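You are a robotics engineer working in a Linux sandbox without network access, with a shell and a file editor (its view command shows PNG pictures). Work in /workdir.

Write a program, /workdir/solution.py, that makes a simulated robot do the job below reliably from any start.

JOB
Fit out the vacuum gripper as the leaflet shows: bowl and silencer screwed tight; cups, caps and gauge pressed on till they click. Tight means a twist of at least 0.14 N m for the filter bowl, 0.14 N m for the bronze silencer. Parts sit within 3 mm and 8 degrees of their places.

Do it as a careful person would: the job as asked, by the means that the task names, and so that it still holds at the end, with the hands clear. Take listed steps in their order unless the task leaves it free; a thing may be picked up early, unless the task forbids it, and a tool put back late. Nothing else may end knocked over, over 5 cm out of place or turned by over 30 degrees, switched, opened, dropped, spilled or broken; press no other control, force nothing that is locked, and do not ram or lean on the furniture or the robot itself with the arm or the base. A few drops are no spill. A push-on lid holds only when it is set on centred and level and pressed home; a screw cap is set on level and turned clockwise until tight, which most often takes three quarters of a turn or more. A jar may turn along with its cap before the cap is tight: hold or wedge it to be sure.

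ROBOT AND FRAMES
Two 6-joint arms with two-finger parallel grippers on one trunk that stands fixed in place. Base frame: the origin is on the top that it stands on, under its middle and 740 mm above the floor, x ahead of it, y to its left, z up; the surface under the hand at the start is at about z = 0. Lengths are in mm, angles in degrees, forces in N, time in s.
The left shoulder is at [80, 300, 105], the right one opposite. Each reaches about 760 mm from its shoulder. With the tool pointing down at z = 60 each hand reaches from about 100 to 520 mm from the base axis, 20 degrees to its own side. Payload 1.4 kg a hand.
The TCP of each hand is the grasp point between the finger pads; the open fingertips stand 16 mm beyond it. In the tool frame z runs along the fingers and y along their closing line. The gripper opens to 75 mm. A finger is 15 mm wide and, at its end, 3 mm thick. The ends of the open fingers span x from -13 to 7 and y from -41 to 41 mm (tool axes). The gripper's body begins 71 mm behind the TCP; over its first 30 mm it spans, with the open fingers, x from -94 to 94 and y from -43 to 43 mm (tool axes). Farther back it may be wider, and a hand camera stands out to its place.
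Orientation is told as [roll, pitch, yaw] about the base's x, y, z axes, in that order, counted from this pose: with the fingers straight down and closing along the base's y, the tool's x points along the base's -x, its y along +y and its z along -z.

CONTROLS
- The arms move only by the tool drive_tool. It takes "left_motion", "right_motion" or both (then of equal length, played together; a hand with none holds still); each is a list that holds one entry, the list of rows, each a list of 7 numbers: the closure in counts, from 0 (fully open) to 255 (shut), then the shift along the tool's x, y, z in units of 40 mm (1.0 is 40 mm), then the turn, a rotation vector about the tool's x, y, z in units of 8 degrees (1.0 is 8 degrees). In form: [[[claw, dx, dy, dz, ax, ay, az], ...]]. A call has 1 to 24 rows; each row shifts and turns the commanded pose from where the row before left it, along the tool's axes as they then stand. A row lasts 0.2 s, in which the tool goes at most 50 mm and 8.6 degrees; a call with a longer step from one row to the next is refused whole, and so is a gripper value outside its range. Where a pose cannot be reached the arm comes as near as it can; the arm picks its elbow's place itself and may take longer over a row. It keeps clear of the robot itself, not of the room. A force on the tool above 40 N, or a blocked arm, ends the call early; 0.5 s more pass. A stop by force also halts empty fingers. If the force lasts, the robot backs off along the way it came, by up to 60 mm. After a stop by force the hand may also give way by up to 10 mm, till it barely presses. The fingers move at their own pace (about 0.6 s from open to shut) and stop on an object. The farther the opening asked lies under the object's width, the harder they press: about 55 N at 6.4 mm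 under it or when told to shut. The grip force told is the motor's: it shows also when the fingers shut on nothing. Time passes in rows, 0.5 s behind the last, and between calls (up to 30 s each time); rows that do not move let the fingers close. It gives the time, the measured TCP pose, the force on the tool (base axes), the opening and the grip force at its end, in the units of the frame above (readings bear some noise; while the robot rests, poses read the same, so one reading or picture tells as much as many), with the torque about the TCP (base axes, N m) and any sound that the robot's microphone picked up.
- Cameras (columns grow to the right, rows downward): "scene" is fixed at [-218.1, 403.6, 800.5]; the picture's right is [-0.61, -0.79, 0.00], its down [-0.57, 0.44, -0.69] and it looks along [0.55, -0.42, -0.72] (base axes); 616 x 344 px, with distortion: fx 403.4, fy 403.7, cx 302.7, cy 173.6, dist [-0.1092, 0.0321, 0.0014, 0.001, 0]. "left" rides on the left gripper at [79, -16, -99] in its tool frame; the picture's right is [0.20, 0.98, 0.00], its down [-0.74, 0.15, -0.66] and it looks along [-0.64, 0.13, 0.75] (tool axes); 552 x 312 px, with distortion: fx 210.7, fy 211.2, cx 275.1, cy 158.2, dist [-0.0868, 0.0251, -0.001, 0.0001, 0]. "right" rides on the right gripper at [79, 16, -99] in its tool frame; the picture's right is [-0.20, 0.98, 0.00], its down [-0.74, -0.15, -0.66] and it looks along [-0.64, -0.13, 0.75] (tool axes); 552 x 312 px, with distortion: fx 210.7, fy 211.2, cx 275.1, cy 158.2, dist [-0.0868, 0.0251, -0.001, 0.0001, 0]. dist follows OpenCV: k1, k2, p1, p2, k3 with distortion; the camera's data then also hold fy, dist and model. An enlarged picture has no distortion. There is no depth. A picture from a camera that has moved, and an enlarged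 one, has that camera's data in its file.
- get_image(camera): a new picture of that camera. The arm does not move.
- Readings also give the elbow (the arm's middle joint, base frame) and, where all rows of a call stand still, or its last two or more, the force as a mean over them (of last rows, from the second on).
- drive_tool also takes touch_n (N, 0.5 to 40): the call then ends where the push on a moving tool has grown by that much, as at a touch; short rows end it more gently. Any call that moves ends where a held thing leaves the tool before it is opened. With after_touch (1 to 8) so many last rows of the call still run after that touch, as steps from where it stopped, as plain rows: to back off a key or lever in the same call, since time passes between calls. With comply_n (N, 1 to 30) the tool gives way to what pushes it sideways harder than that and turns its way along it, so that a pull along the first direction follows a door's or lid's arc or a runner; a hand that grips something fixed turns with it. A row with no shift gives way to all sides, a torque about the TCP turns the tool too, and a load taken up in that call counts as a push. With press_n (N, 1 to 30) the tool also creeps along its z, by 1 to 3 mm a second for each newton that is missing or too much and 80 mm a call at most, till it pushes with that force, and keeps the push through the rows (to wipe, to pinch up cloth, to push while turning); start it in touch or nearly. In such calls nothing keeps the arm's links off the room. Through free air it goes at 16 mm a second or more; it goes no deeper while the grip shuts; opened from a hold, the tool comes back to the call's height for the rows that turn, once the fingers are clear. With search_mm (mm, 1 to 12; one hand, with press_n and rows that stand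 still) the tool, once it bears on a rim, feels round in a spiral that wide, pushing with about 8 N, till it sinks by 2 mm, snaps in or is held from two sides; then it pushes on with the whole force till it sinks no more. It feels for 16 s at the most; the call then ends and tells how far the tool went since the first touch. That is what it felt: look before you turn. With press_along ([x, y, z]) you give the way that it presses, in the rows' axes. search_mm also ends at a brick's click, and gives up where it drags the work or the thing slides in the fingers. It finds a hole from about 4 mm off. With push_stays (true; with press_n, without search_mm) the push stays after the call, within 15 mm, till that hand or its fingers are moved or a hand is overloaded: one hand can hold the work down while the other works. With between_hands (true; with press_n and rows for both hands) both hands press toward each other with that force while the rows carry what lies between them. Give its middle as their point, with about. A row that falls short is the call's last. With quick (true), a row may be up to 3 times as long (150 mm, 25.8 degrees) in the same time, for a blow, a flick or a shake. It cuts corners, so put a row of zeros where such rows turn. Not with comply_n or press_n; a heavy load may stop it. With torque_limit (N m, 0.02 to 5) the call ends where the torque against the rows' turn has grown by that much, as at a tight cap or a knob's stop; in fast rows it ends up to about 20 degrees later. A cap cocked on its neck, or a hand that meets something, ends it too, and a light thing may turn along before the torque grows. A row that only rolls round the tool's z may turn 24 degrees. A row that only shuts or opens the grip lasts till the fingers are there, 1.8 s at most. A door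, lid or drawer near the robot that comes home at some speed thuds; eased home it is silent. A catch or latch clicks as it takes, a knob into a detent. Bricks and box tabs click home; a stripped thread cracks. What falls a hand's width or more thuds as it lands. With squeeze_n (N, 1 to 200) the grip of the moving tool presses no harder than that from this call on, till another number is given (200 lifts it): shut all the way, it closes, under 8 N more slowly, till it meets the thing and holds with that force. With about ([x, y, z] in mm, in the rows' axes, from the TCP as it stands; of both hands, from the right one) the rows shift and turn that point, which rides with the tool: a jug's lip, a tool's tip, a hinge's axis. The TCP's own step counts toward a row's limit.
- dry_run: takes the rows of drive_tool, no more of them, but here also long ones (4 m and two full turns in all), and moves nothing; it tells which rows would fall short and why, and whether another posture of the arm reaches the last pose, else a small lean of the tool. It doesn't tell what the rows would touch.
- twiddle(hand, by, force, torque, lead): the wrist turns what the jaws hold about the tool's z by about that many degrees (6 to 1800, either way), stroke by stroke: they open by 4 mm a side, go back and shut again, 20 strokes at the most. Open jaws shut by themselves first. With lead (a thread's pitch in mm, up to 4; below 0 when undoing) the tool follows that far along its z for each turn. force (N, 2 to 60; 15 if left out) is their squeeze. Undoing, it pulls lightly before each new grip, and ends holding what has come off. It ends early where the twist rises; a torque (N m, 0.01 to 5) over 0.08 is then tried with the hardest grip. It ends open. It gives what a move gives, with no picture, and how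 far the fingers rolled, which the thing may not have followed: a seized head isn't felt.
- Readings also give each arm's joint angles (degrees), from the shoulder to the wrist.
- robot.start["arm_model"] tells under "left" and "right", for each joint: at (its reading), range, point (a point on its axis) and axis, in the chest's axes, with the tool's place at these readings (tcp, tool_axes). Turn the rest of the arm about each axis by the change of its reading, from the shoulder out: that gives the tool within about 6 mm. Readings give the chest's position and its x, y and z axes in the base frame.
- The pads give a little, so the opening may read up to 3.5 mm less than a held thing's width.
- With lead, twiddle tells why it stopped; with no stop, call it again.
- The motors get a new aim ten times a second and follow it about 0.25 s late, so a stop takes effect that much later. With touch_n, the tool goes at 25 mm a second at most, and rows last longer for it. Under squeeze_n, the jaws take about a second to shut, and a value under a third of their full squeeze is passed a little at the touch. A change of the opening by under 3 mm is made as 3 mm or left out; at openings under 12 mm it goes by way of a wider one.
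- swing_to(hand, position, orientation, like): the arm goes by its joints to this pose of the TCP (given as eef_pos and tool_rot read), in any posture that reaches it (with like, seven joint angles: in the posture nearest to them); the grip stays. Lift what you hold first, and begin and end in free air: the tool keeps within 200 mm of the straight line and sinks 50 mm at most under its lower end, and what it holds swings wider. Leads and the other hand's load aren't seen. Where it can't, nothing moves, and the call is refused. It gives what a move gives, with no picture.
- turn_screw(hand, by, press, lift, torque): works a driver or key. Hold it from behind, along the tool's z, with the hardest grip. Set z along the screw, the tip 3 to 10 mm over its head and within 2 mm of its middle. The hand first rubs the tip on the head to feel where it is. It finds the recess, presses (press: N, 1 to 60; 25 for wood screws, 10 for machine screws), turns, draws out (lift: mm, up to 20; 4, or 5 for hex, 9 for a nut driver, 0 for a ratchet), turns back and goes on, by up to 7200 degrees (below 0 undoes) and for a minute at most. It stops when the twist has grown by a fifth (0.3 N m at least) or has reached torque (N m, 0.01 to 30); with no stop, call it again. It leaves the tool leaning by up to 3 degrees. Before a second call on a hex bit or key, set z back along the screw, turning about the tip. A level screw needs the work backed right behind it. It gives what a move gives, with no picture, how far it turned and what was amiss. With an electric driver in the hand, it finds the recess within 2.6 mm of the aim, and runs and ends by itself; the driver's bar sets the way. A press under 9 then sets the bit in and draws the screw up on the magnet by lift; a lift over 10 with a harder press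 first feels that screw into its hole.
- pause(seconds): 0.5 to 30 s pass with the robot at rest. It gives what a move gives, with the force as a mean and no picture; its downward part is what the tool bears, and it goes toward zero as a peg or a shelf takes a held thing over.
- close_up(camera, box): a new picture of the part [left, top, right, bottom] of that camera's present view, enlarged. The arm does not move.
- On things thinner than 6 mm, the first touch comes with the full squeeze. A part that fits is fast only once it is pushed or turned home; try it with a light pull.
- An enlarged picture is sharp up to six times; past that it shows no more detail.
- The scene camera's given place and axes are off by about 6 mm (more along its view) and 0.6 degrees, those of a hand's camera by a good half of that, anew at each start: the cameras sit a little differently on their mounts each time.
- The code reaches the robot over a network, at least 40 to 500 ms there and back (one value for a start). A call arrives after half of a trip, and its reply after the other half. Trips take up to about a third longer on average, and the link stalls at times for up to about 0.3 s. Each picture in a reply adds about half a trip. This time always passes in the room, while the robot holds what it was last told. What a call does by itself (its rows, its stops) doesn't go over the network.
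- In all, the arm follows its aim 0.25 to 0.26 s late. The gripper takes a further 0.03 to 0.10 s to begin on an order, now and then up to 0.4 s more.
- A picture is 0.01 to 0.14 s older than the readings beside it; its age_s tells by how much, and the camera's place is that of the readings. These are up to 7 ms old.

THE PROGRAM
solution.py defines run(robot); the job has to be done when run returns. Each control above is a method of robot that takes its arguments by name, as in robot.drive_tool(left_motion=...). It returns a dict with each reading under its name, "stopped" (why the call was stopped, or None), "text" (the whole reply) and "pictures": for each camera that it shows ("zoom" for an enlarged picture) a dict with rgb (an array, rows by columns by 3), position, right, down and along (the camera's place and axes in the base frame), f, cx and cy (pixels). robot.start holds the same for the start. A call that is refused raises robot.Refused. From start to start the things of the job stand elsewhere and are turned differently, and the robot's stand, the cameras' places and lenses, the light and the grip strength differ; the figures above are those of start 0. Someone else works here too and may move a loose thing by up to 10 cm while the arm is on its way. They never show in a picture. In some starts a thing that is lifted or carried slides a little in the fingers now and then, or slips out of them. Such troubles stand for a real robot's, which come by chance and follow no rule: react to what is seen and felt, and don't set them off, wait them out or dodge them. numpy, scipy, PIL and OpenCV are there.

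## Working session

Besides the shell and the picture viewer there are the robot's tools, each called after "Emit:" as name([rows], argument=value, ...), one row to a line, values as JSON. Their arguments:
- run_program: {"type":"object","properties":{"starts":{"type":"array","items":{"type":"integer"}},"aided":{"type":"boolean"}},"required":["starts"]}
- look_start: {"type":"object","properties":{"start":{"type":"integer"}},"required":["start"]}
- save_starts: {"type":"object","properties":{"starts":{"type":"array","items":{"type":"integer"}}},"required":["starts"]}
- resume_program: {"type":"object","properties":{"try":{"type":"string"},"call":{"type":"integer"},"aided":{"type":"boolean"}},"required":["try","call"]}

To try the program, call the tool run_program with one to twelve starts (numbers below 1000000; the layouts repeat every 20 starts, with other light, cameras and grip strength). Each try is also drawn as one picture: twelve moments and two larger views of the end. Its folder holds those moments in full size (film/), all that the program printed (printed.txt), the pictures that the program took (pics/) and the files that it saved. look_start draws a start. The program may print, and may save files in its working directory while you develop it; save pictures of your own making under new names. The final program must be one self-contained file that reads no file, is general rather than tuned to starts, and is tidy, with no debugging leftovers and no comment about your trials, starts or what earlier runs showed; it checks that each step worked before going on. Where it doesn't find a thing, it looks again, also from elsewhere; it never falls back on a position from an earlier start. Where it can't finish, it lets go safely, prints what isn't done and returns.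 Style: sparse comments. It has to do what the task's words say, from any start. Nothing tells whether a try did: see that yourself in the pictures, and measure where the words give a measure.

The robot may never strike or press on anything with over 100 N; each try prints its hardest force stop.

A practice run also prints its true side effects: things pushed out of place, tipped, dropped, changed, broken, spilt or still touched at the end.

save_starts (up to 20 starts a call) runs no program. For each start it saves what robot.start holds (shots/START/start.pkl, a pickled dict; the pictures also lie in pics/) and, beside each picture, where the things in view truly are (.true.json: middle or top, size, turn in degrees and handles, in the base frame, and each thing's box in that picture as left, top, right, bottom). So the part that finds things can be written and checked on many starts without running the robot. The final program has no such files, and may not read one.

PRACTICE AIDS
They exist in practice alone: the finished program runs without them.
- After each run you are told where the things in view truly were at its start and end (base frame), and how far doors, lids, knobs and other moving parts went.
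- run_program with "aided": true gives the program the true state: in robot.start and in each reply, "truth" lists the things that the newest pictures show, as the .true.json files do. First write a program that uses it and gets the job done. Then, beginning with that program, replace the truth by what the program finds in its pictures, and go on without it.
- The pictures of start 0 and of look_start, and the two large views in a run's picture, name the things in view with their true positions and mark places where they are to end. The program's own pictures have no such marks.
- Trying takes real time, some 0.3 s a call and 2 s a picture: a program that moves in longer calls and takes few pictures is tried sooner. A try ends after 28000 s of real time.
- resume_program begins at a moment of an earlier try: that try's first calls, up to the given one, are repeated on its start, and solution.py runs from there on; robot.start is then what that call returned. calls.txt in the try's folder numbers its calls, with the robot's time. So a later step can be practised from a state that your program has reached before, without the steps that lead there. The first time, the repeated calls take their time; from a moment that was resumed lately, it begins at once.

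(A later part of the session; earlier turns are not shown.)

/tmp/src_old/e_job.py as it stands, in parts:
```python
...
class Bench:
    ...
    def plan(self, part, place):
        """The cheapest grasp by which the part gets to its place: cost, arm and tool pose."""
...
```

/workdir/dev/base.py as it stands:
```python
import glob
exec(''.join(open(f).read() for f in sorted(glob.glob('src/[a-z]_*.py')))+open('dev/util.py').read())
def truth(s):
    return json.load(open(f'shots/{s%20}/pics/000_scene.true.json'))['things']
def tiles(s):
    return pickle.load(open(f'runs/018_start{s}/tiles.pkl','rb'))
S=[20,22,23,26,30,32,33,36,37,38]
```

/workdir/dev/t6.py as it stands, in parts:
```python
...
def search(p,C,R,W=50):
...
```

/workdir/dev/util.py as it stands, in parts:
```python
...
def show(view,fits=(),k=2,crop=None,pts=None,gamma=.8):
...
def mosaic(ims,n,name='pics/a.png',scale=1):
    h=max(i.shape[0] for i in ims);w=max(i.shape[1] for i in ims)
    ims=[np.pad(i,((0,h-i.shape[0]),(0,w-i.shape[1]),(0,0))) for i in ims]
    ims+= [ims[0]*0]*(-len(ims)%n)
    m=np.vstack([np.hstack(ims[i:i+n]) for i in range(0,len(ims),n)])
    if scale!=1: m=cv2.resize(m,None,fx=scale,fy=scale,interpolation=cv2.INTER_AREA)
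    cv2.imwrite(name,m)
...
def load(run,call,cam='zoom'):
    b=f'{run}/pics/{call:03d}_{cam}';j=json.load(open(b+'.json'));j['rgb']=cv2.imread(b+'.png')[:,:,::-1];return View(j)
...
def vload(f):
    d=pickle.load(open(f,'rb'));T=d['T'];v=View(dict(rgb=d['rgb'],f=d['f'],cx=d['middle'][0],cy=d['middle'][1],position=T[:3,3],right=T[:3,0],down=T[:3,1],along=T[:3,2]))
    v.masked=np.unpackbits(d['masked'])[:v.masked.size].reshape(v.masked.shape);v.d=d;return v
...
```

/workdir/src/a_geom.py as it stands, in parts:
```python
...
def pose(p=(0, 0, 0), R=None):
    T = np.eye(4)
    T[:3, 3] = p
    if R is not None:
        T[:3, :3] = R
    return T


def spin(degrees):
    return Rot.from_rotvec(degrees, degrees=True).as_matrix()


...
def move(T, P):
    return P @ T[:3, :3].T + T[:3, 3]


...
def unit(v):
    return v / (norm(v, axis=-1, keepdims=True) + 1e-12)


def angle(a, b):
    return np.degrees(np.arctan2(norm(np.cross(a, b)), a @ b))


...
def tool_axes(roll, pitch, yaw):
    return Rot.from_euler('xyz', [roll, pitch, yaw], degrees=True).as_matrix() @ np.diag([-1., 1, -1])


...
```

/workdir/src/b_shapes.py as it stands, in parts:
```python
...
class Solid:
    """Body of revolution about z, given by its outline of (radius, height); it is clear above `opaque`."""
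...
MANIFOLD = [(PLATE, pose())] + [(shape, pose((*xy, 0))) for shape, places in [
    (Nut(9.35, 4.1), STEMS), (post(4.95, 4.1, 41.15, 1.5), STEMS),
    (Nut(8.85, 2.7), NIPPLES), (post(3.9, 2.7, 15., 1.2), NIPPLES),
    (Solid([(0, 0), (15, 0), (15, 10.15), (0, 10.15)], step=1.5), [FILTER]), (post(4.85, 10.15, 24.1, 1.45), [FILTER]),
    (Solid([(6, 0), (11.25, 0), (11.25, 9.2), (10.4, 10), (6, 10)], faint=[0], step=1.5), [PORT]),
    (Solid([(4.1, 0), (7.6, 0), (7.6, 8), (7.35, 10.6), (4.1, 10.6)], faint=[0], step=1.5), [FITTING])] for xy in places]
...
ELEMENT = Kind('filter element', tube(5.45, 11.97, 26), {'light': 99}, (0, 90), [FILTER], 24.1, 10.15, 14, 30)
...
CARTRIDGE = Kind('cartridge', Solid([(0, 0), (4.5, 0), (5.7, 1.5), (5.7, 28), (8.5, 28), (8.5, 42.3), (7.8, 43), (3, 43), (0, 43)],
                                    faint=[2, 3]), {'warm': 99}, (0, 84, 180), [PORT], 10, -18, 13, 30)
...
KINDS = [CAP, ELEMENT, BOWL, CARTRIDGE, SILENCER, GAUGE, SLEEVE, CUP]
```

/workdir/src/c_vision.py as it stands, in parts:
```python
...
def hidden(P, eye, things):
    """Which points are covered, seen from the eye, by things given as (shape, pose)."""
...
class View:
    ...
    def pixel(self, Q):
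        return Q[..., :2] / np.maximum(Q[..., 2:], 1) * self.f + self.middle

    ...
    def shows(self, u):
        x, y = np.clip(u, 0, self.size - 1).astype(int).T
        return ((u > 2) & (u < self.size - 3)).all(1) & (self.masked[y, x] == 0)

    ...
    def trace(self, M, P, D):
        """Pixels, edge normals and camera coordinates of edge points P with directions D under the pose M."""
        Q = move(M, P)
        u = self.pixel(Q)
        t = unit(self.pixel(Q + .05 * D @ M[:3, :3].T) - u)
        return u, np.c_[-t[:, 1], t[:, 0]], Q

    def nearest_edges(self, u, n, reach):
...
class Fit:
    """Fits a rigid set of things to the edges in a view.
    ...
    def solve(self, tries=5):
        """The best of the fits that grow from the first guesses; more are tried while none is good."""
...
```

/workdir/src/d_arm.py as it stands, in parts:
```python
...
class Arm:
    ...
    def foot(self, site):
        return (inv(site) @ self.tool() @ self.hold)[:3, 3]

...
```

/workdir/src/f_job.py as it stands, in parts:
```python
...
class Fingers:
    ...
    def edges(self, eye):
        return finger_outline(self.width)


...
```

```bash
cd /workdir; cat > dev/t34.py <<'E'
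exec(open('dev/base.py').read())
import re
for s in (60,62,64,65,66,67,68,69,70,71,73):
  run=f'runs/021_start{s}';L=pickle.load(open(run+'/log.pkl','rb'));txt=open(run+'/log.txt').read()
  for name in ('silencer','filter bowl'):
    m=list(re.finditer(r'\n'+name+r' plan.* (\d+)\n',txt))[-1];n0=int(m[1]);seg=txt[m.end():].split('saved')[0]
    blocked=[np.array(b.split(),float) for b in re.findall(r'blocked \[(.*?)\]',seg)]
    side=re.search(r'(left|right)',m[0])[1];P=[]
    for i in range(n0,len(L)):
        name_,k,r=L[i]
        if name_=='drive_tool' and 'torque_limit' in k: break
        if name_=='drive_tool' and side+'_motion' in k: P.append((i+1,pose(r[side+'_eef_pos'],tool_axes(*r[side+'_tool_rot'])),np.array(k[side+'_motion'][0])[:,1:4].sum(0)*40))
    end=P[-1][1];foot=lambda T:move(T,Z*(41 if name=='silencer' else 40))
    ups=[j for j in range(1,len(P)) if P[j][2][2]<-15 and norm(foot(P[j-1][1])-foot(end))<14]
    print(s,name,side,'yaw',round(np.degrees(np.arctan2(-end[1,0],-end[0,0]))))
    for j,b in zip(ups,blocked): print('    blocked at (tool axes, from where it went in)',(foot(P[j-1][1])-foot(end))@end[:3,:3],' believed',b,'in tool',b*[1,1,0]@spin(Z*0).T@end[:3,:3])
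E
python3 dev/t34.py
```

```text
60 silencer right yaw 121
    blocked at (tool axes, from where it went in) [-0.58 -1.13 -2.99]  believed [ 1.5 -0.4  9.4] in tool [ 1.11 -1.08  0.08]
    blocked at (tool axes, from where it went in) [-1.34 -0.34 -3.57]  believed [ 0.1 -0.  10.3] in tool [ 0.05 -0.09  0.01]
    blocked at (tool axes, from where it went in) [-1.04 -1.04 -3.43]  believed [0.8 1.  9.6] in tool [-0.45 -1.2   0.09]
    blocked at (tool axes, from where it went in) [-1.16 -1.09 -3.23]  believed [ 0.1 -0.5  9.4] in tool [ 0.48  0.17 -0.01]
    blocked at (tool axes, from where it went in) [-1.5   0.1  -4.03]  believed [ 0.4  0.3 10.3] in tool [-0.05 -0.5   0.04]
60 filter bowl right yaw 87
62 silencer right yaw 49
    blocked at (tool axes, from where it went in) [ 0.45  0.51 -7.52]  believed [ 0.7  1.  11. ] in tool [-1.19  0.12  0.25]
    blocked at (tool axes, from where it went in) [ 1.09 -0.37 -7.5 ]  believed [ 0.6 -0.2 11.4] in tool [-0.24 -0.59  0.01]
    blocked at (tool axes, from where it went in) [ 1.32 -2.02 -7.76]  believed [ 0.9  0.7 11.6] in tool [-1.1  -0.23  0.21]
    blocked at (tool axes, from where it went in) [-0.36 -0.64 -3.68]  believed [1.4 0.9 8.4] in tool [-1.57 -0.48  0.28]
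    blocked at (tool axes, from where it went in) [-1.83 -0.33 -3.71]  believed [ 0.8 -0.3 11.6] in tool [-0.29 -0.8   0.01]
    blocked at (tool axes, from where it went in) [-2.81 -0.51 -3.46]  believed [ 0.2  0.8 11.3] in tool [-0.72  0.37  0.17]
    blocked at (tool axes, from where it went in) [-1.73  1.53 -3.74]  believed [ 0.6  0.1 10.8] in tool [-0.46 -0.39  0.07]
62 filter bowl left yaw -8
64 silencer right yaw 122
    blocked at (tool axes, from where it went in) [-1.15 -0.28 -3.89]  believed [ 0.1 -1.  10.1] in tool [ 0.9   0.45 -0.02]
    blocked at (tool axes, from where it went in) [ 0.04 -0.91 -3.97]  believed [ 0.9 -0.2  9.9] in tool [ 0.65 -0.65  0.03]
64 filter bowl right yaw 84
65 silencer right yaw 139
    blocked at (tool axes, from where it went in) [-1.4  -1.46 -3.98]  believed [ 0.7  1.3 10.4] in tool [-0.33 -1.44  0.05]
    blocked at (tool axes, from where it went in) [ 0.27 -0.83 -3.9 ]  believed [ 1.1 -1.1  8.9] in tool [1.55 0.1  0.03]
    blocked at (tool axes, from where it went in) [-0.14  0.76 -3.45]  believed [ 0.2 -0.6 10.1] in tool [ 0.55  0.32 -0.  ]
    blocked at (tool axes, from where it went in) [-1.75 -1.47 -3.59]  believed [ 0.7 -0.8 10.4] in tool [1.05 0.14 0.02]
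    blocked at (tool axes, from where it went in) [-1.92  0.98 -3.9 ]  believed [ 0.  -0.5 10.3] in tool [ 0.33  0.38 -0.01]
65 filter bowl left yaw -12
66 silencer right yaw 120
    blocked at (tool axes, from where it went in) [-3.17 -1.52 -4.44]  believed [ 1.2 -0.3 10.4] in tool [ 0.87 -0.88 -0.01]
    blocked at (tool axes, from where it went in) [-1.62  0.98 -4.03]  believed [ 0.1 -1.7  9.1] in tool [1.52 0.77 0.05]
    blocked at (tool axes, from where it went in) [ 0.44  0.73 -3.28]  believed [ 0.7 -1.6  8.7] in tool [1.73 0.2  0.04]
    blocked at (tool axes, from where it went in) [-0.41 -0.49 -3.67]  believed [ 0.6 -1.   9.5] in tool [ 1.17 -0.01  0.02]
    blocked at (tool axes, from where it went in) [-0.66  0.95 -3.7 ]  believed [0.5 0.  9.8] in tool [ 0.25 -0.43 -0.01]
    blocked at (tool axes, from where it went in) [-1.09 -1.55 -3.98]  believed [ 0.6  0.5 10.5] in tool [-0.13 -0.77 -0.03]
    blocked at (tool axes, from where it went in) [-1.54 -0.85 -3.87]  believed [ 0.9 -1.1 10.2] in tool [ 1.4  -0.22  0.02]
66 filter bowl left yaw -60
67 silencer right yaw 140
    blocked at (tool axes, from where it went in) [-2.02  0.4  -3.94]  believed [-0.6 -0.2  9.1] in tool [-0.33  0.54 -0.02]
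67 filter bowl left yaw -2
68 silencer right yaw 53
    blocked at (tool axes, from where it went in) [-3.02  0.95 -3.8 ]  believed [ 0.1  0.9 11.5] in tool [-0.77  0.47  0.1 ]
    blocked at (tool axes, from where it went in) [-2.7   0.83 -3.73]  believed [ 0.1 -0.  10.9] in tool [-0.06 -0.08  0.  ]
68 filter bowl right yaw 79
69 silencer right yaw 129
69 filter bowl left yaw -3
70 silencer right yaw 148
70 filter bowl left yaw 81
71 silencer right yaw 58
    blocked at (tool axes, from where it went in) [-0.81 -1.76 -3.38]  believed [ 0.2  0.6 10. ] in tool [-0.6   0.14  0.14]
71 filter bowl left yaw 100
    blocked at (tool axes, from where it went in) [ 1.4   0.32 -3.66]  believed [-0.1 -1.8  9.6] in tool [1.75 0.42 0.04]
73 silencer right yaw 41
73 filter bowl left yaw -31
```

```bash
cd /workdir; cat > dev/t35.py <<'E'
exec(open('dev/base.py').read())
from collections import defaultdict
acc=defaultdict(lambda:[np.zeros((2,2)),np.zeros(2),0]);nv=0
for s in (60,64,65,67,68,69,70,73):
    run=f'runs/021_start{s}';d=pickle.load(open(run+'/state_11.pkl','rb'));n0=d['n']
    fitted=[(KINDS[k],T) for k,T in d['fitted']];things=MANIFOLD+[(k.shape,T) for k,T in fitted]
    fs=[f for f in sorted(glob.glob(run+'/v*_manifold.pkl')) if int(f.split('/v')[1][:4])>n0][:14]
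    for f in fs:
        v=vload(f);fd=v.d['fit']
        if not fd or fd['share']<.68: continue
        M=fd['M'];eye=inv(M)[:3,3];nv+=1
        for kind,T in fitted:
            if kind in (ELEMENT,CARTRIDGE): continue
            P,D=kind.shape.edges(move(inv(T),eye));keep=~hidden(move(T,P),eye,things);P,D=P[keep],D[keep]
            if len(P)<10: continue
            u,n,Q=v.trace(M@T,P,D);ok=v.shows(u)&(Q[:,2]<260)&(Q[:,2]>30)
            if ok.sum()<10: continue
            P,D,u,n=P[ok],D[ok],u[ok],n[ok];gap,st=v.nearest_edges(u,n,3)
            rad=unit(P*[1,1,0]);J=np.stack([((v.pixel(move(M@T,P+.01*e))-u)*n).sum(1)*100 for e in (rad,Z)],1)
            for p,dd,j,g,w in zip(P,D,J,gap,st):
                if w>0 and abs(g)<2.5:
                    side=abs(dd[2])>.3
                    key=(kind.name,'side' if side else 'rim',round(float(np.hypot(*p[:2])),2) if abs(dd[2])>.999 or not side else -1,round(float(p[2]),1) if not side else -1)
                    a=acc[key];a[0]+=w*np.outer(j,j);a[1]+=w*j*g;a[2]+=1
print(nv)
for k in sorted(acc):
    A,b,n=acc[k]
    if n>150: print(k,n,np.linalg.solve(A+np.eye(2)*20,b))
E
python3 dev/t35.py
```

```text
85
('cap', 'rim', 6.5, 18.1) 5784 [ 0.07 -0.05]
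('cap', 'rim', 7.9, 0.0) 2645 [-0.02 -0.35]
('cap', 'rim', 7.9, 15.9) 5263 [-0.01 -0.17]
('cap', 'side', 7.9, -1) 4258 [-0.15 -0.  ]
('filter bowl', 'rim', 16.3, 40.2) 2978 [ 0.11 -0.01]
('filter bowl', 'rim', 17.0, 44.1) 2997 [0.07 0.2 ]
('filter bowl', 'rim', 19.55, 11.5) 2258 [ 0.15 -0.14]
('filter bowl', 'rim', 19.55, 41.1) 2994 [0.08 0.23]
('filter bowl', 'rim', 20.7, 0.0) 1132 [-0.22  0.94]
('filter bowl', 'side', -1, -1) 279 [0.08 0.07]
('filter bowl', 'side', 19.55, -1) 2786 [-0.07 -0.  ]
('filter bowl', 'side', 20.7, -1) 950 [ 0.18 -0.  ]
('gauge', 'rim', 18.05, 34.0) 2361 [-0.12 -0.27]
('gauge', 'rim', 19.9, 19.0) 897 [-0.09 -0.14]
('gauge', 'rim', 19.9, 34.0) 2245 [-0.1   0.12]
('gauge', 'side', 19.9, -1) 1151 [0. 0.]
('silencer', 'rim', 12.9, 45.0) 4547 [0.14 0.26]
('silencer', 'rim', 15.4, 11.2) 2365 [ 0.02 -0.36]
('silencer', 'rim', 15.4, 42.0) 3389 [0.04 0.19]
('silencer', 'rim', 15.7, 0.0) 2277 [-0.12  0.82]
('silencer', 'side', -1, -1) 307 [0.08 0.07]
('silencer', 'side', 15.4, -1) 4753 [0.02 0.  ]
('silencer', 'side', 15.7, -1) 1638 [0.28 0.  ]
('sleeve', 'rim', 5.45, 24.8) 4032 [ 0.03 -0.11]
('sleeve', 'rim', 9.47, 0.7) 6499 [-0.09 -0.12]
('sleeve', 'rim', 9.47, 24.8) 11770 [-0.12 -0.16]
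('sleeve', 'side', 9.47, -1) 11630 [-0.21  0.  ]
```

```bash
cd /workdir; cat > dev/t36.py <<'E'
exec(open('dev/base.py').read())
import re
NEW={'silencer':Solid([(11.7, 0), (15.2, 0), (15.95, .8), (15.95, 10.9), (15.42, 10.9), (15.42, 42.2), (13.05, 45.2), (0, 45.2)], faint=[1,3]),
 'filter bowl':Solid([(16.3, 0), (20.1,0),(20.85, .9), (20.85, 11.4), (19.55, 11.4), (19.55, 41.3), (17.05, 44.3), (0, 44.3),(0, 40.2), (16.3, 40.2)], faint=[0,1, 3], opaque=11.5)}
ims=[]
for name in NEW:
 for s in (60,62,64,65,66,67,68,69,70,71,73):
    run=f'runs/021_start{s}';txt=open(run+'/log.txt').read()
    m=list(re.finditer(r'\n'+name+r' plan.* (\d+)\n',txt))[-1];n0=int(m[1])
    f=[f for f in sorted(glob.glob(run+'/v*_held.pkl')) if int(f.split('/v')[1][:4])>n0][1]
    v=vload(f);fd=v.d['fit'];old=[k for k in KINDS if k.name==name][0].shape
    res=[]
    for sh in (old,NEW[name]):
        fit=Fit(v,[(sh,pose())],fd['start'],fd['freedom']).solve();res.append(fit)
    cam=np.array([[0.,.98,0],[-.74,0,-.66],[-.64,0,.75]])
    print(name,s,'share',round(res[0].share,2),round(res[1].share,2),'foot shift (tool)',(res[1].M-res[0].M)[:3,3]@cam,'tilt',angle(res[0].M[:3,2],res[1].M[:3,2]).round(2))
    if s in(60,66): ims.append(show(v,[res[1]],2,crop=(276,150,700,600)))
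mosaic(ims,2)
E
python3 dev/t36.py
```

```text
silencer 60 share 0.77 0.71 foot shift (tool) [-0.12  0.15  0.55] tilt 0.32
silencer 62 share 0.71 0.74 foot shift (tool) [-1.1  -0.01  1.21] tilt 0.43
silencer 64 share 0.68 0.71 foot shift (tool) [-1.43 -0.26  1.28] tilt 0.89
silencer 65 share 0.73 0.77 foot shift (tool) [-1.52  0.03  1.4 ] tilt 0.77
silencer 66 share 0.75 0.76 foot shift (tool) [-1.03 -0.07  1.06] tilt 0.5
silencer 67 share 0.72 0.73 foot shift (tool) [-0.34  0.18  0.69] tilt 0.3
silencer 68 share 0.75 0.73 foot shift (tool) [-0.87 -0.14  1.05] tilt 0.28
silencer 69 share 0.76 0.78 foot shift (tool) [-1.22 -0.05  1.22] tilt 0.58
silencer 70 share 0.71 0.72 foot shift (tool) [-0.15  0.15  0.49] tilt 0.32
silencer 71 share 0.77 0.69 foot shift (tool) [-0.   -0.13  0.48] tilt 0.39
silencer 73 share 0.77 0.74 foot shift (tool) [-0.42  0.03  0.86] tilt 0.19
filter bowl 60 share 0.75 0.75 foot shift (tool) [-0.13 -0.02  0.15] tilt 0.13
filter bowl 62 share 0.73 0.76 foot shift (tool) [ 0.03 -0.03  0.18] tilt 0.06
filter bowl 64 share 0.75 0.81 foot shift (tool) [0.05 0.06 0.04] tilt 0.1
filter bowl 65 share 0.79 0.82 foot shift (tool) [-0.05 -0.15  0.29] tilt 0.23
filter bowl 66 share 0.78 0.78 foot shift (tool) [-0.1  -0.02  0.18] tilt 0.11
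filter bowl 67 share 0.73 0.78 foot shift (tool) [-0.13 -0.01  0.23] tilt 0.09
filter bowl 68 share 0.77 0.76 foot shift (tool) [ 0.34  0.19 -0.31] tilt 0.32
filter bowl 69 share 0.77 0.81 foot shift (tool) [-0.17  0.06  0.25] tilt 0.16
filter bowl 70 share 0.69 0.75 foot shift (tool) [ 0.12 -0.08  0.14] tilt 0.21
filter bowl 71 share 0.78 0.84 foot shift (tool) [0.04 0.1  0.02] tilt 0.14
filter bowl 73 share 0.78 0.77 foot shift (tool) [-0.22  0.02  0.35] tilt 0.12
```

View /workdir/pics/a.png

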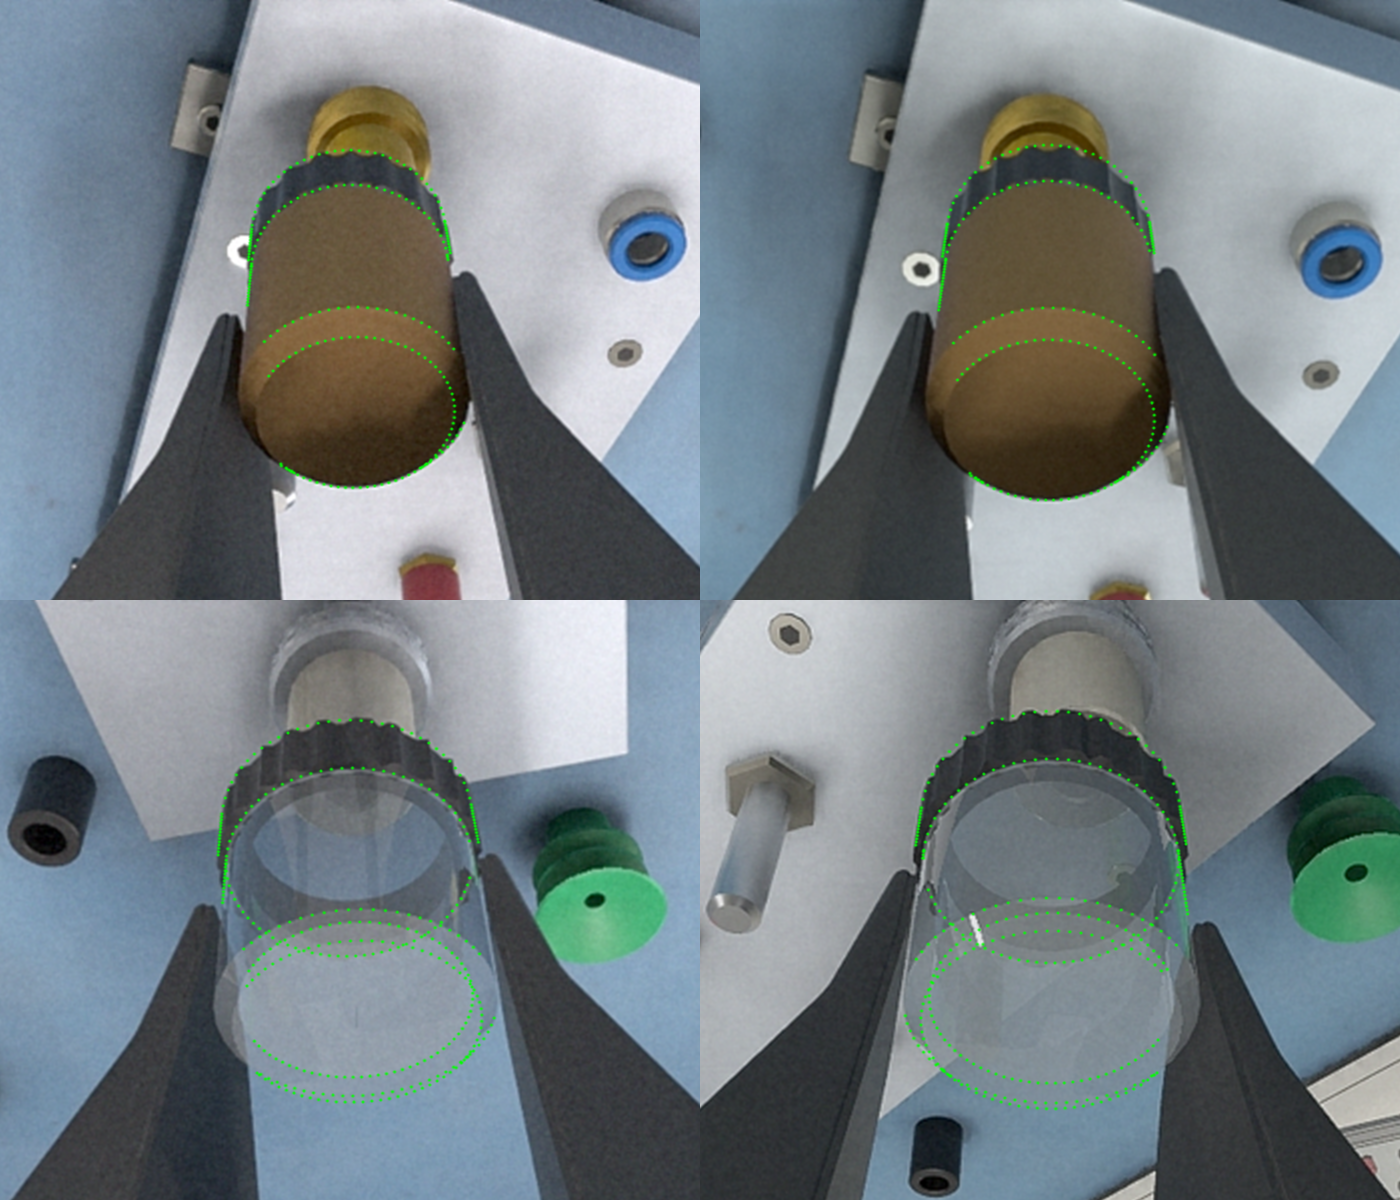

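```bash
cd /workdir; ls; wc -l src/* dev/*.py; cat mk.sh; cat src/a_geom.py src/b_shapes.py
```

```text
__pycache__
dev
mk.sh
pics
runs
shots
solution.py
src
start0
    87 src/a_geom.py
   165 src/b_shapes.py
   206 src/c_vision.py
   141 src/c_zfind.py
   348 src/d_arm.py
   108 src/e_plan.py
   506 src/f_job.py
     7 dev/base.py
    35 dev/base0.py
    10 dev/cmp.py
    60 dev/fit0.py
    11 dev/h8.py
    54 dev/head.py
    24 dev/kin0.py
    14 dev/l.py
    14 dev/l2.py
    10 dev/l3.py
     6 dev/m.py
    44 dev/t1.py
    55 dev/t10.py
    11 dev/t11.py
    26 dev/t12.py
     8 dev/t13.py
    70 dev/t14.py
     5 dev/t15.py
     5 dev/t16.py
     6 dev/t17.py
    18 dev/t18.py
     9 dev/t19.py
    26 dev/t2.py
    14 dev/t20.py
    15 dev/t21.py
     7 dev/t22.py
    17 dev/t23.py
     7 dev/t24.py
     7 dev/t25.py
    47 dev/t3.py
    15 dev/t30.py
    13 dev/t31.py
    31 dev/t32.py
    12 dev/t33.py
    16 dev/t34.py
    28 dev/t35.py
    18 dev/t36.py
     9 dev/t4.py
    16 dev/t5.py
    47 dev/t6.py
    12 dev/t7.py
    32 dev/t8.py
    19 dev/t9.py
    35 dev/util.py
    52 dev/x1.py
    15 dev/x10.py
     7 dev/x11.py
     4 dev/x12.py
    16 dev/x13.py
    14 dev/x14.py
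    22 dev/x2.py
    14 dev/x3.py
    15 dev/x4.py
    28 dev/x5.py
    18 dev/x6.py
     8 dev/x7.py
    25 dev/x8.py
    29 dev/x9.py
  2773 total
#!/bin/bash
cd /workdir; cat src/[a-z]_*.py dev/head.py dev/$1.py > solution.py; python3 -m py_compile solution.py && echo built
import cv2
import numpy as np
from numpy.linalg import inv, norm
from scipy.sparse.csgraph import dijkstra
from scipy.spatial.transform import Rotation as Rot

X, Y, Z = np.eye(3)


# ---------------------------------------------------------------- geometry

def pose(p=(0, 0, 0), R=None):
    T = np.eye(4)
    T[:3, 3] = p
    if R is not None:
        T[:3, :3] = R
    return T


def spin(degrees):
    return Rot.from_rotvec(degrees, degrees=True).as_matrix()


def spin_of(R):
    return Rot.from_matrix(R).as_rotvec(degrees=True)


def rolled(axis, radians):
    """Rotations about one of the three axes."""
    R, (i, j) = np.tile(np.eye(3), (len(radians), 1, 1)), ((axis + 1) % 3, (axis + 2) % 3)
    R[:, i, i] = R[:, j, j] = np.cos(radians)
    R[:, j, i], R[:, i, j] = np.sin(radians), -np.sin(radians)
    return R


def twist(v):
    return pose(v[:3], spin(v[3:]))


def twist_of(T):
    return np.r_[T[:3, 3], spin_of(T[:3, :3])]


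def move(T, P):
    return P @ T[:3, :3].T + T[:3, 3]


def shifted(T, d):
    return pose(d) @ T


def unit(v):
    return v / (norm(v, axis=-1, keepdims=True) + 1e-12)


def angle(a, b):
    return np.degrees(np.arctan2(norm(np.cross(a, b)), a @ b))


def turn_onto(a, b):
    return spin(unit(np.cross(a, b)) * angle(a, b))


def blend(A, B, s):
    R = A[:3, :3] @ spin(s * spin_of(A[:3, :3].T @ B[:3, :3]))
    return pose(A[:3, 3] + s * (B[:3, 3] - A[:3, 3]), R)


def tool_axes(roll, pitch, yaw):
    return Rot.from_euler('xyz', [roll, pitch, yaw], degrees=True).as_matrix() @ np.diag([-1., 1, -1])


def segment(a, b, step=2.):
    a, b = np.asarray(a, float), np.asarray(b, float)
    n = max(2, int(norm(b - a) / step))
    return a + (np.arange(n)[:, None] + .5) / n * (b - a), np.tile(unit(b - a), (n, 1))


def circle(r, z, step=1.5):
    t = np.linspace(0, 2 * np.pi, int(np.clip(2 * np.pi * r / step, 10, 80)), endpoint=False)
    return np.c_[r * np.cos(t), r * np.sin(t), 0 * t + z], np.c_[-np.sin(t), np.cos(t), 0 * t]


def join(edges):
    return np.vstack([e[0] for e in edges]), np.vstack([e[1] for e in edges])


# ---------------------------------------------------------------- shapes

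class Solid:
    """Body of revolution about z, given by its outline of (radius, height); it is clear above `opaque`."""

    def __init__(self, outline, faint=(), step=.8, opaque=999):
        self.outline, self.step = np.array(outline, float), step
        o = self.outline
        self.radius, self.height = o.max(0)
        self.centre, self.half = Z * self.height / 2, np.array([self.radius, self.radius, self.height / 2])
        self.bound = np.hypot(self.radius, self.height / 2)
        self.rims = [circle(r, z, step) for i, (r, z) in enumerate(o) if r > 0 and i not in faint]
        section = np.zeros((int(self.height * 20) + 21, int(self.radius * 20) + 31), np.uint8)
        corners = np.where(o[:, :1] > 0, o, o - [.5, 0]) * 20 + 10
        cv2.fillPoly(section, [np.round(corners).astype(np.int32)], 1)
        section[int(opaque * 20) + 10:] = 0
        self.section = cv2.erode(section, np.ones((3, 3), np.uint8)) > 0

    def edges(self, eye):
        edges = list(self.rims)
        reach, side = np.hypot(eye[0], eye[1]), np.arctan2(eye[1], eye[0])
        for (r0, z0), (r1, z1) in zip(self.outline, self.outline[1:]):
            if z1 - z0 > 2.2:
                cos = (r0 - (r1 - r0) / (z1 - z0) * (z0 - eye[2])) / reach
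                for t in side + np.array([-1, 1]) * np.arccos(cos) if abs(cos) < 1 else ():
                    e = np.array([np.cos(t), np.sin(t), 0])
                    edges.append(segment(r0 * e + z0 * Z, r1 * e + z1 * Z, self.step))
        return join(edges)

    def blocks(self, P, ray):
        t = ((self.centre - P) * ray).sum(1)
        low, high = np.maximum(t - self.bound, .4), np.maximum(t + self.bound, .4)
        steps = low[:, None] + (high - low)[:, None] * np.linspace(0, 1, 32) ** 2
        P = P[:, None] + ray[:, None] * steps[..., None]
        rows, cols = self.section.shape
        r = (np.hypot(P[..., 0], P[..., 1]) * 20 + 10).astype(int).clip(0, cols - 1)
        return self.section[(P[..., 2] * 20 + 10).astype(int).clip(0, rows - 1), r].any(1)

    def distance(self, P):
        d = np.stack([np.hypot(P[..., 0], P[..., 1]) - self.radius,
                      abs(P[..., 2] - self.height / 2) - self.height / 2], -1)
        return norm(np.maximum(d, 0), axis=-1) + np.minimum(d.max(-1), 0)


class Nut(Solid):
    def __init__(self, r, height):
        super().__init__([(0, 0), (.86 * r, 0), (.86 * r, height), (0, height)])
        v = [r * np.array([np.cos(t), np.sin(t), 0]) for t in np.radians(np.arange(0, 361, 60))]
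        self.lines = join([segment(a + z * Z, b + z * Z) for a, b in zip(v, v[1:]) for z in (0, height)])

    def edges(self, eye):
        return self.lines


class Box:
    def __init__(self, low, high):
        low, high = np.array(low, float), np.array(high, float)
        self.centre, self.half = (low + high) / 2, (high - low) / 2
        self.bound = norm(self.half)
        signs = np.array([(a, b, c) for a in (-1, 1) for b in (-1, 1) for c in (-1, 1)])
        self.corners = self.centre + signs * self.half
        self.lines = join([segment(self.corners[i], self.corners[j], 3.) for i in range(8) for j in range(i)
                           if abs(signs[i] - signs[j]).sum() == 2])

    def edges(self, eye):
        return self.lines

    def blocks(self, P, ray):
        a, b = ((self.centre + side * (self.half - .02) - P) / (ray + 1e-9) for side in (-1, 1))
        return np.maximum(np.minimum(a, b).max(1), .4) < np.maximum(a, b).min(1)

    def distance(self, P):
        d = abs(P - self.centre) - self.half
        return norm(np.maximum(d, 0), axis=-1) + np.minimum(d.max(-1), 0)


def post(r, foot, top, chamfer):
    return Solid([(0, foot), (r, foot), (r, top - chamfer), (r - chamfer, top), (0, top)], step=1.5)


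# The manifold's frame: origin on its top between the nipples, y toward the filter.
DECK = 46.
NIPPLES = [(29, 0), (-29, 0)]
STEMS = [(29, 55), (29, -55), (-29, 55), (-29, -55)]
FILTER, PORT, FITTING = (0, 118), (28, -115), (-30, -115)
PLATE = Box((-55, -145, -30), (55, 150, 0))
MANIFOLD = [(PLATE, pose())] + [(shape, pose((*xy, 0))) for shape, places in [
    (Nut(9.35, 4.1), STEMS), (post(4.95, 4.1, 41.15, 1.5), STEMS),
    (Nut(8.85, 2.7), NIPPLES), (post(3.9, 2.7, 15., 1.2), NIPPLES),
    (Solid([(0, 0), (15, 0), (15, 10.15), (0, 10.15)], step=1.5), [FILTER]), (post(4.85, 10.15, 24.1, 1.45), [FILTER]),
    (Solid([(6, 0), (11.25, 0), (11.25, 9.2), (10.4, 10), (6, 10)], faint=[0], step=1.5), [PORT]),
    (Solid([(4.1, 0), (7.6, 0), (7.6, 8), (7.35, 10.6), (4.1, 10.6)], faint=[0], step=1.5), [FITTING])] for xy in places]
FEET = [(Box((-55, -145, -DECK), (55, 150, -30)), pose())] + [(Box((-76, y - 13, -DECK), (76, y + 13, 4 - DECK)), pose()) for y in (-86, 91)]


def finger_outline(width):
    """Edges of the two fingers as their own camera sees them, in the tool frame."""
    lines = [((-5.3, 0, 15), (-40.7, 1.9, -24)), ((6.7, .3, 16), (6.7, 2, 16)),
             ((7, 3.5, 12), (7, 7.1, -8)), ((7, 8.8, -14), (7, 17.2, -34))]
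    return join([segment(*(np.array(line) + Y * width / 2) * [1, side, 1], .3 if line[0][2] == 16 else 1.5)
                 for side in (-1, 1) for line in lines])


FINGER = [np.array([(-5.3, 0, 16), (6.7, 0, 16), (6.7, 2.5, 16), (7, 8, -12), (7, 1, -12), (-30, 1, -12)]),
          np.array([(7, 8, -12), (7, 1, -12), (-30, 1, -12), (7, 23, -45), (7, 27, -60), (7, 2, -60), (-58, 2, -45)])]
PALM = np.array([(x, y, z) for x, z, half in [(-80, -60, 42), (8, -60, 42), (8, -72, 44), (-20, -160, 40), (-80, -160, 40)] for y in (-half, half)])
STAND = Box((-50, -22, 0), (50, 22, 34))
LEAFLET, LEAFLET_LEAN = Box((0, -210, 0), (110, 210, 306)), pose(R=spin(Y * 30))


def tube(bore, r, height):
    c = .72
    return Solid([(bore, c), (bore + c, 0), (r - c, 0), (r, c), (r, height - c), (r - c, height), (bore + c, height),
                  (bore, height - c), (bore, c)], faint=[0, 1, 2, 5, 6, 8])


class Kind:
    """A kind of part.

    `tints` lists its colours by the height up to which they reach, `rests` the tilts at which it can lie.
    Its foot meets the manifold at the height `entry` and is home at `seat`; the fingertips reach `grip` below its top.
    """

    def __init__(self, name, shape, tints, rests, places, entry, seat, grip, squeeze, push=0, lead=0, clear=0):
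        self.name, self.shape, self.tints, self.rests = name, shape, tints, rests
        self.places, self.entry, self.seat = places, entry, seat
        self.grip, self.squeeze, self.push, self.lead = grip, squeeze, push, lead
        self.clear = clear or entry
        self.stands = (0, -10, 10) if shape.outline[1, 0] > 5 else ()
        self.width = 2 * shape.radius
        self.opening = min(75, self.width + 20)
        t = np.arange(8) * np.pi / 4
        self.points = np.array([(r * np.cos(a), r * np.sin(a), z) for a in t
                                for r, z in shape.outline[shape.outline[:, 0] > 3]])

    def resting(self, tilt):
        """The pose at this tilt on a level surface, with the middle over the origin and the top toward x."""
        T = pose(R=spin(Y * tilt)) @ pose(-self.shape.centre)
        return shifted(T, -Z * move(T, self.points)[:, 2].min())

    def hold(self, lean):
        """The part's pose in a tool that leans from its axis about the closing line."""
        R = tool_axes(0, -lean, 0).T
        depth = self.grip / 2 if abs(lean) < 30 else min(self.grip / 2, self.shape.radius - 4.5)
        height = self.grip / 2 if abs(lean) > 120 else self.shape.height - self.grip / 2
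        return pose((0, 0, 16 - depth) - R @ Z * height, R)


CAP = Kind('cap', Solid([(3.9, 0), (7.9, 0), (7.9, 15.95), (6.5, 18.05), (0, 18.05)]),
           {'red': 99}, (0, 90, 180), NIPPLES, 15, 4.5, 11, 40, push=22)
ELEMENT = Kind('filter element', tube(5.45, 11.97, 26), {'light': 99}, (0, 90), [FILTER], 24.1, 10.15, 14, 30)
BOWL = Kind('filter bowl', Solid([(16.3, 0), (20.7, 0), (20.7, 11.5), (19.55, 11.5), (19.55, 41.1), (17, 44.1), (0, 44.1),
                                  (0, 40.2), (16.3, 40.2)], faint=[0, 2], opaque=11.5),
            {'dark': 11.5, 'glass': 99}, (0, 90, 180), [FILTER], 10, 0, 20, 40, lead=2, clear=36.2)
CARTRIDGE = Kind('cartridge', Solid([(0, 0), (4.5, 0), (5.7, 1.5), (5.7, 28), (8.5, 28), (8.5, 42.3), (7.8, 43), (3, 43), (0, 43)],
                                    faint=[2, 3]), {'warm': 99}, (0, 84, 180), [PORT], 10, -18, 13, 30)
SILENCER = Kind('silencer', Solid([(11.7, 0), (15.7, 0), (15.7, 11.2), (15.4, 11.2), (15.4, 42), (12.9, 45), (0, 45)], faint=[2]),
                {'dark': 11.5, 'warm': 99}, (0, 90, 180), [PORT], 10, 0, 20, 45, lead=2, clear=25)
GAUGE = Kind('gauge', Solid([(0, 0), (4, 0), (4, 13), (7, 13), (7, 19), (19.9, 19), (19.9, 34), (18.05, 34), (0, 34)], faint=[2, 3, 4]),
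             {'dark': 33, 'white': 99}, (0, 50, 90, 180), [FITTING], 10.6, -1.5, 14, 40, push=25)
SLEEVE = Kind('sleeve', tube(5.45, 9.47, 25.5), {'dark': 99}, (0, 90), STEMS, 41.15, 4.1, 14, 30)
CUP = Kind('cup', Solid([(0, 0), (9.45, 0), (9.45, 12), (15.45, 16.1), (10, 20.3), (15.45, 24.65), (10, 28.5), (17.72, 36.15),
                         (2.9, 29.15), (0, 29.15)], faint=[2, 4, 6]), {'green': 99}, (0, 83, 180), STEMS, 41.15, 29.8, 23, 12, push=22)
KINDS = [CAP, ELEMENT, BOWL, CARTRIDGE, SILENCER, GAUGE, SLEEVE, CUP]
```

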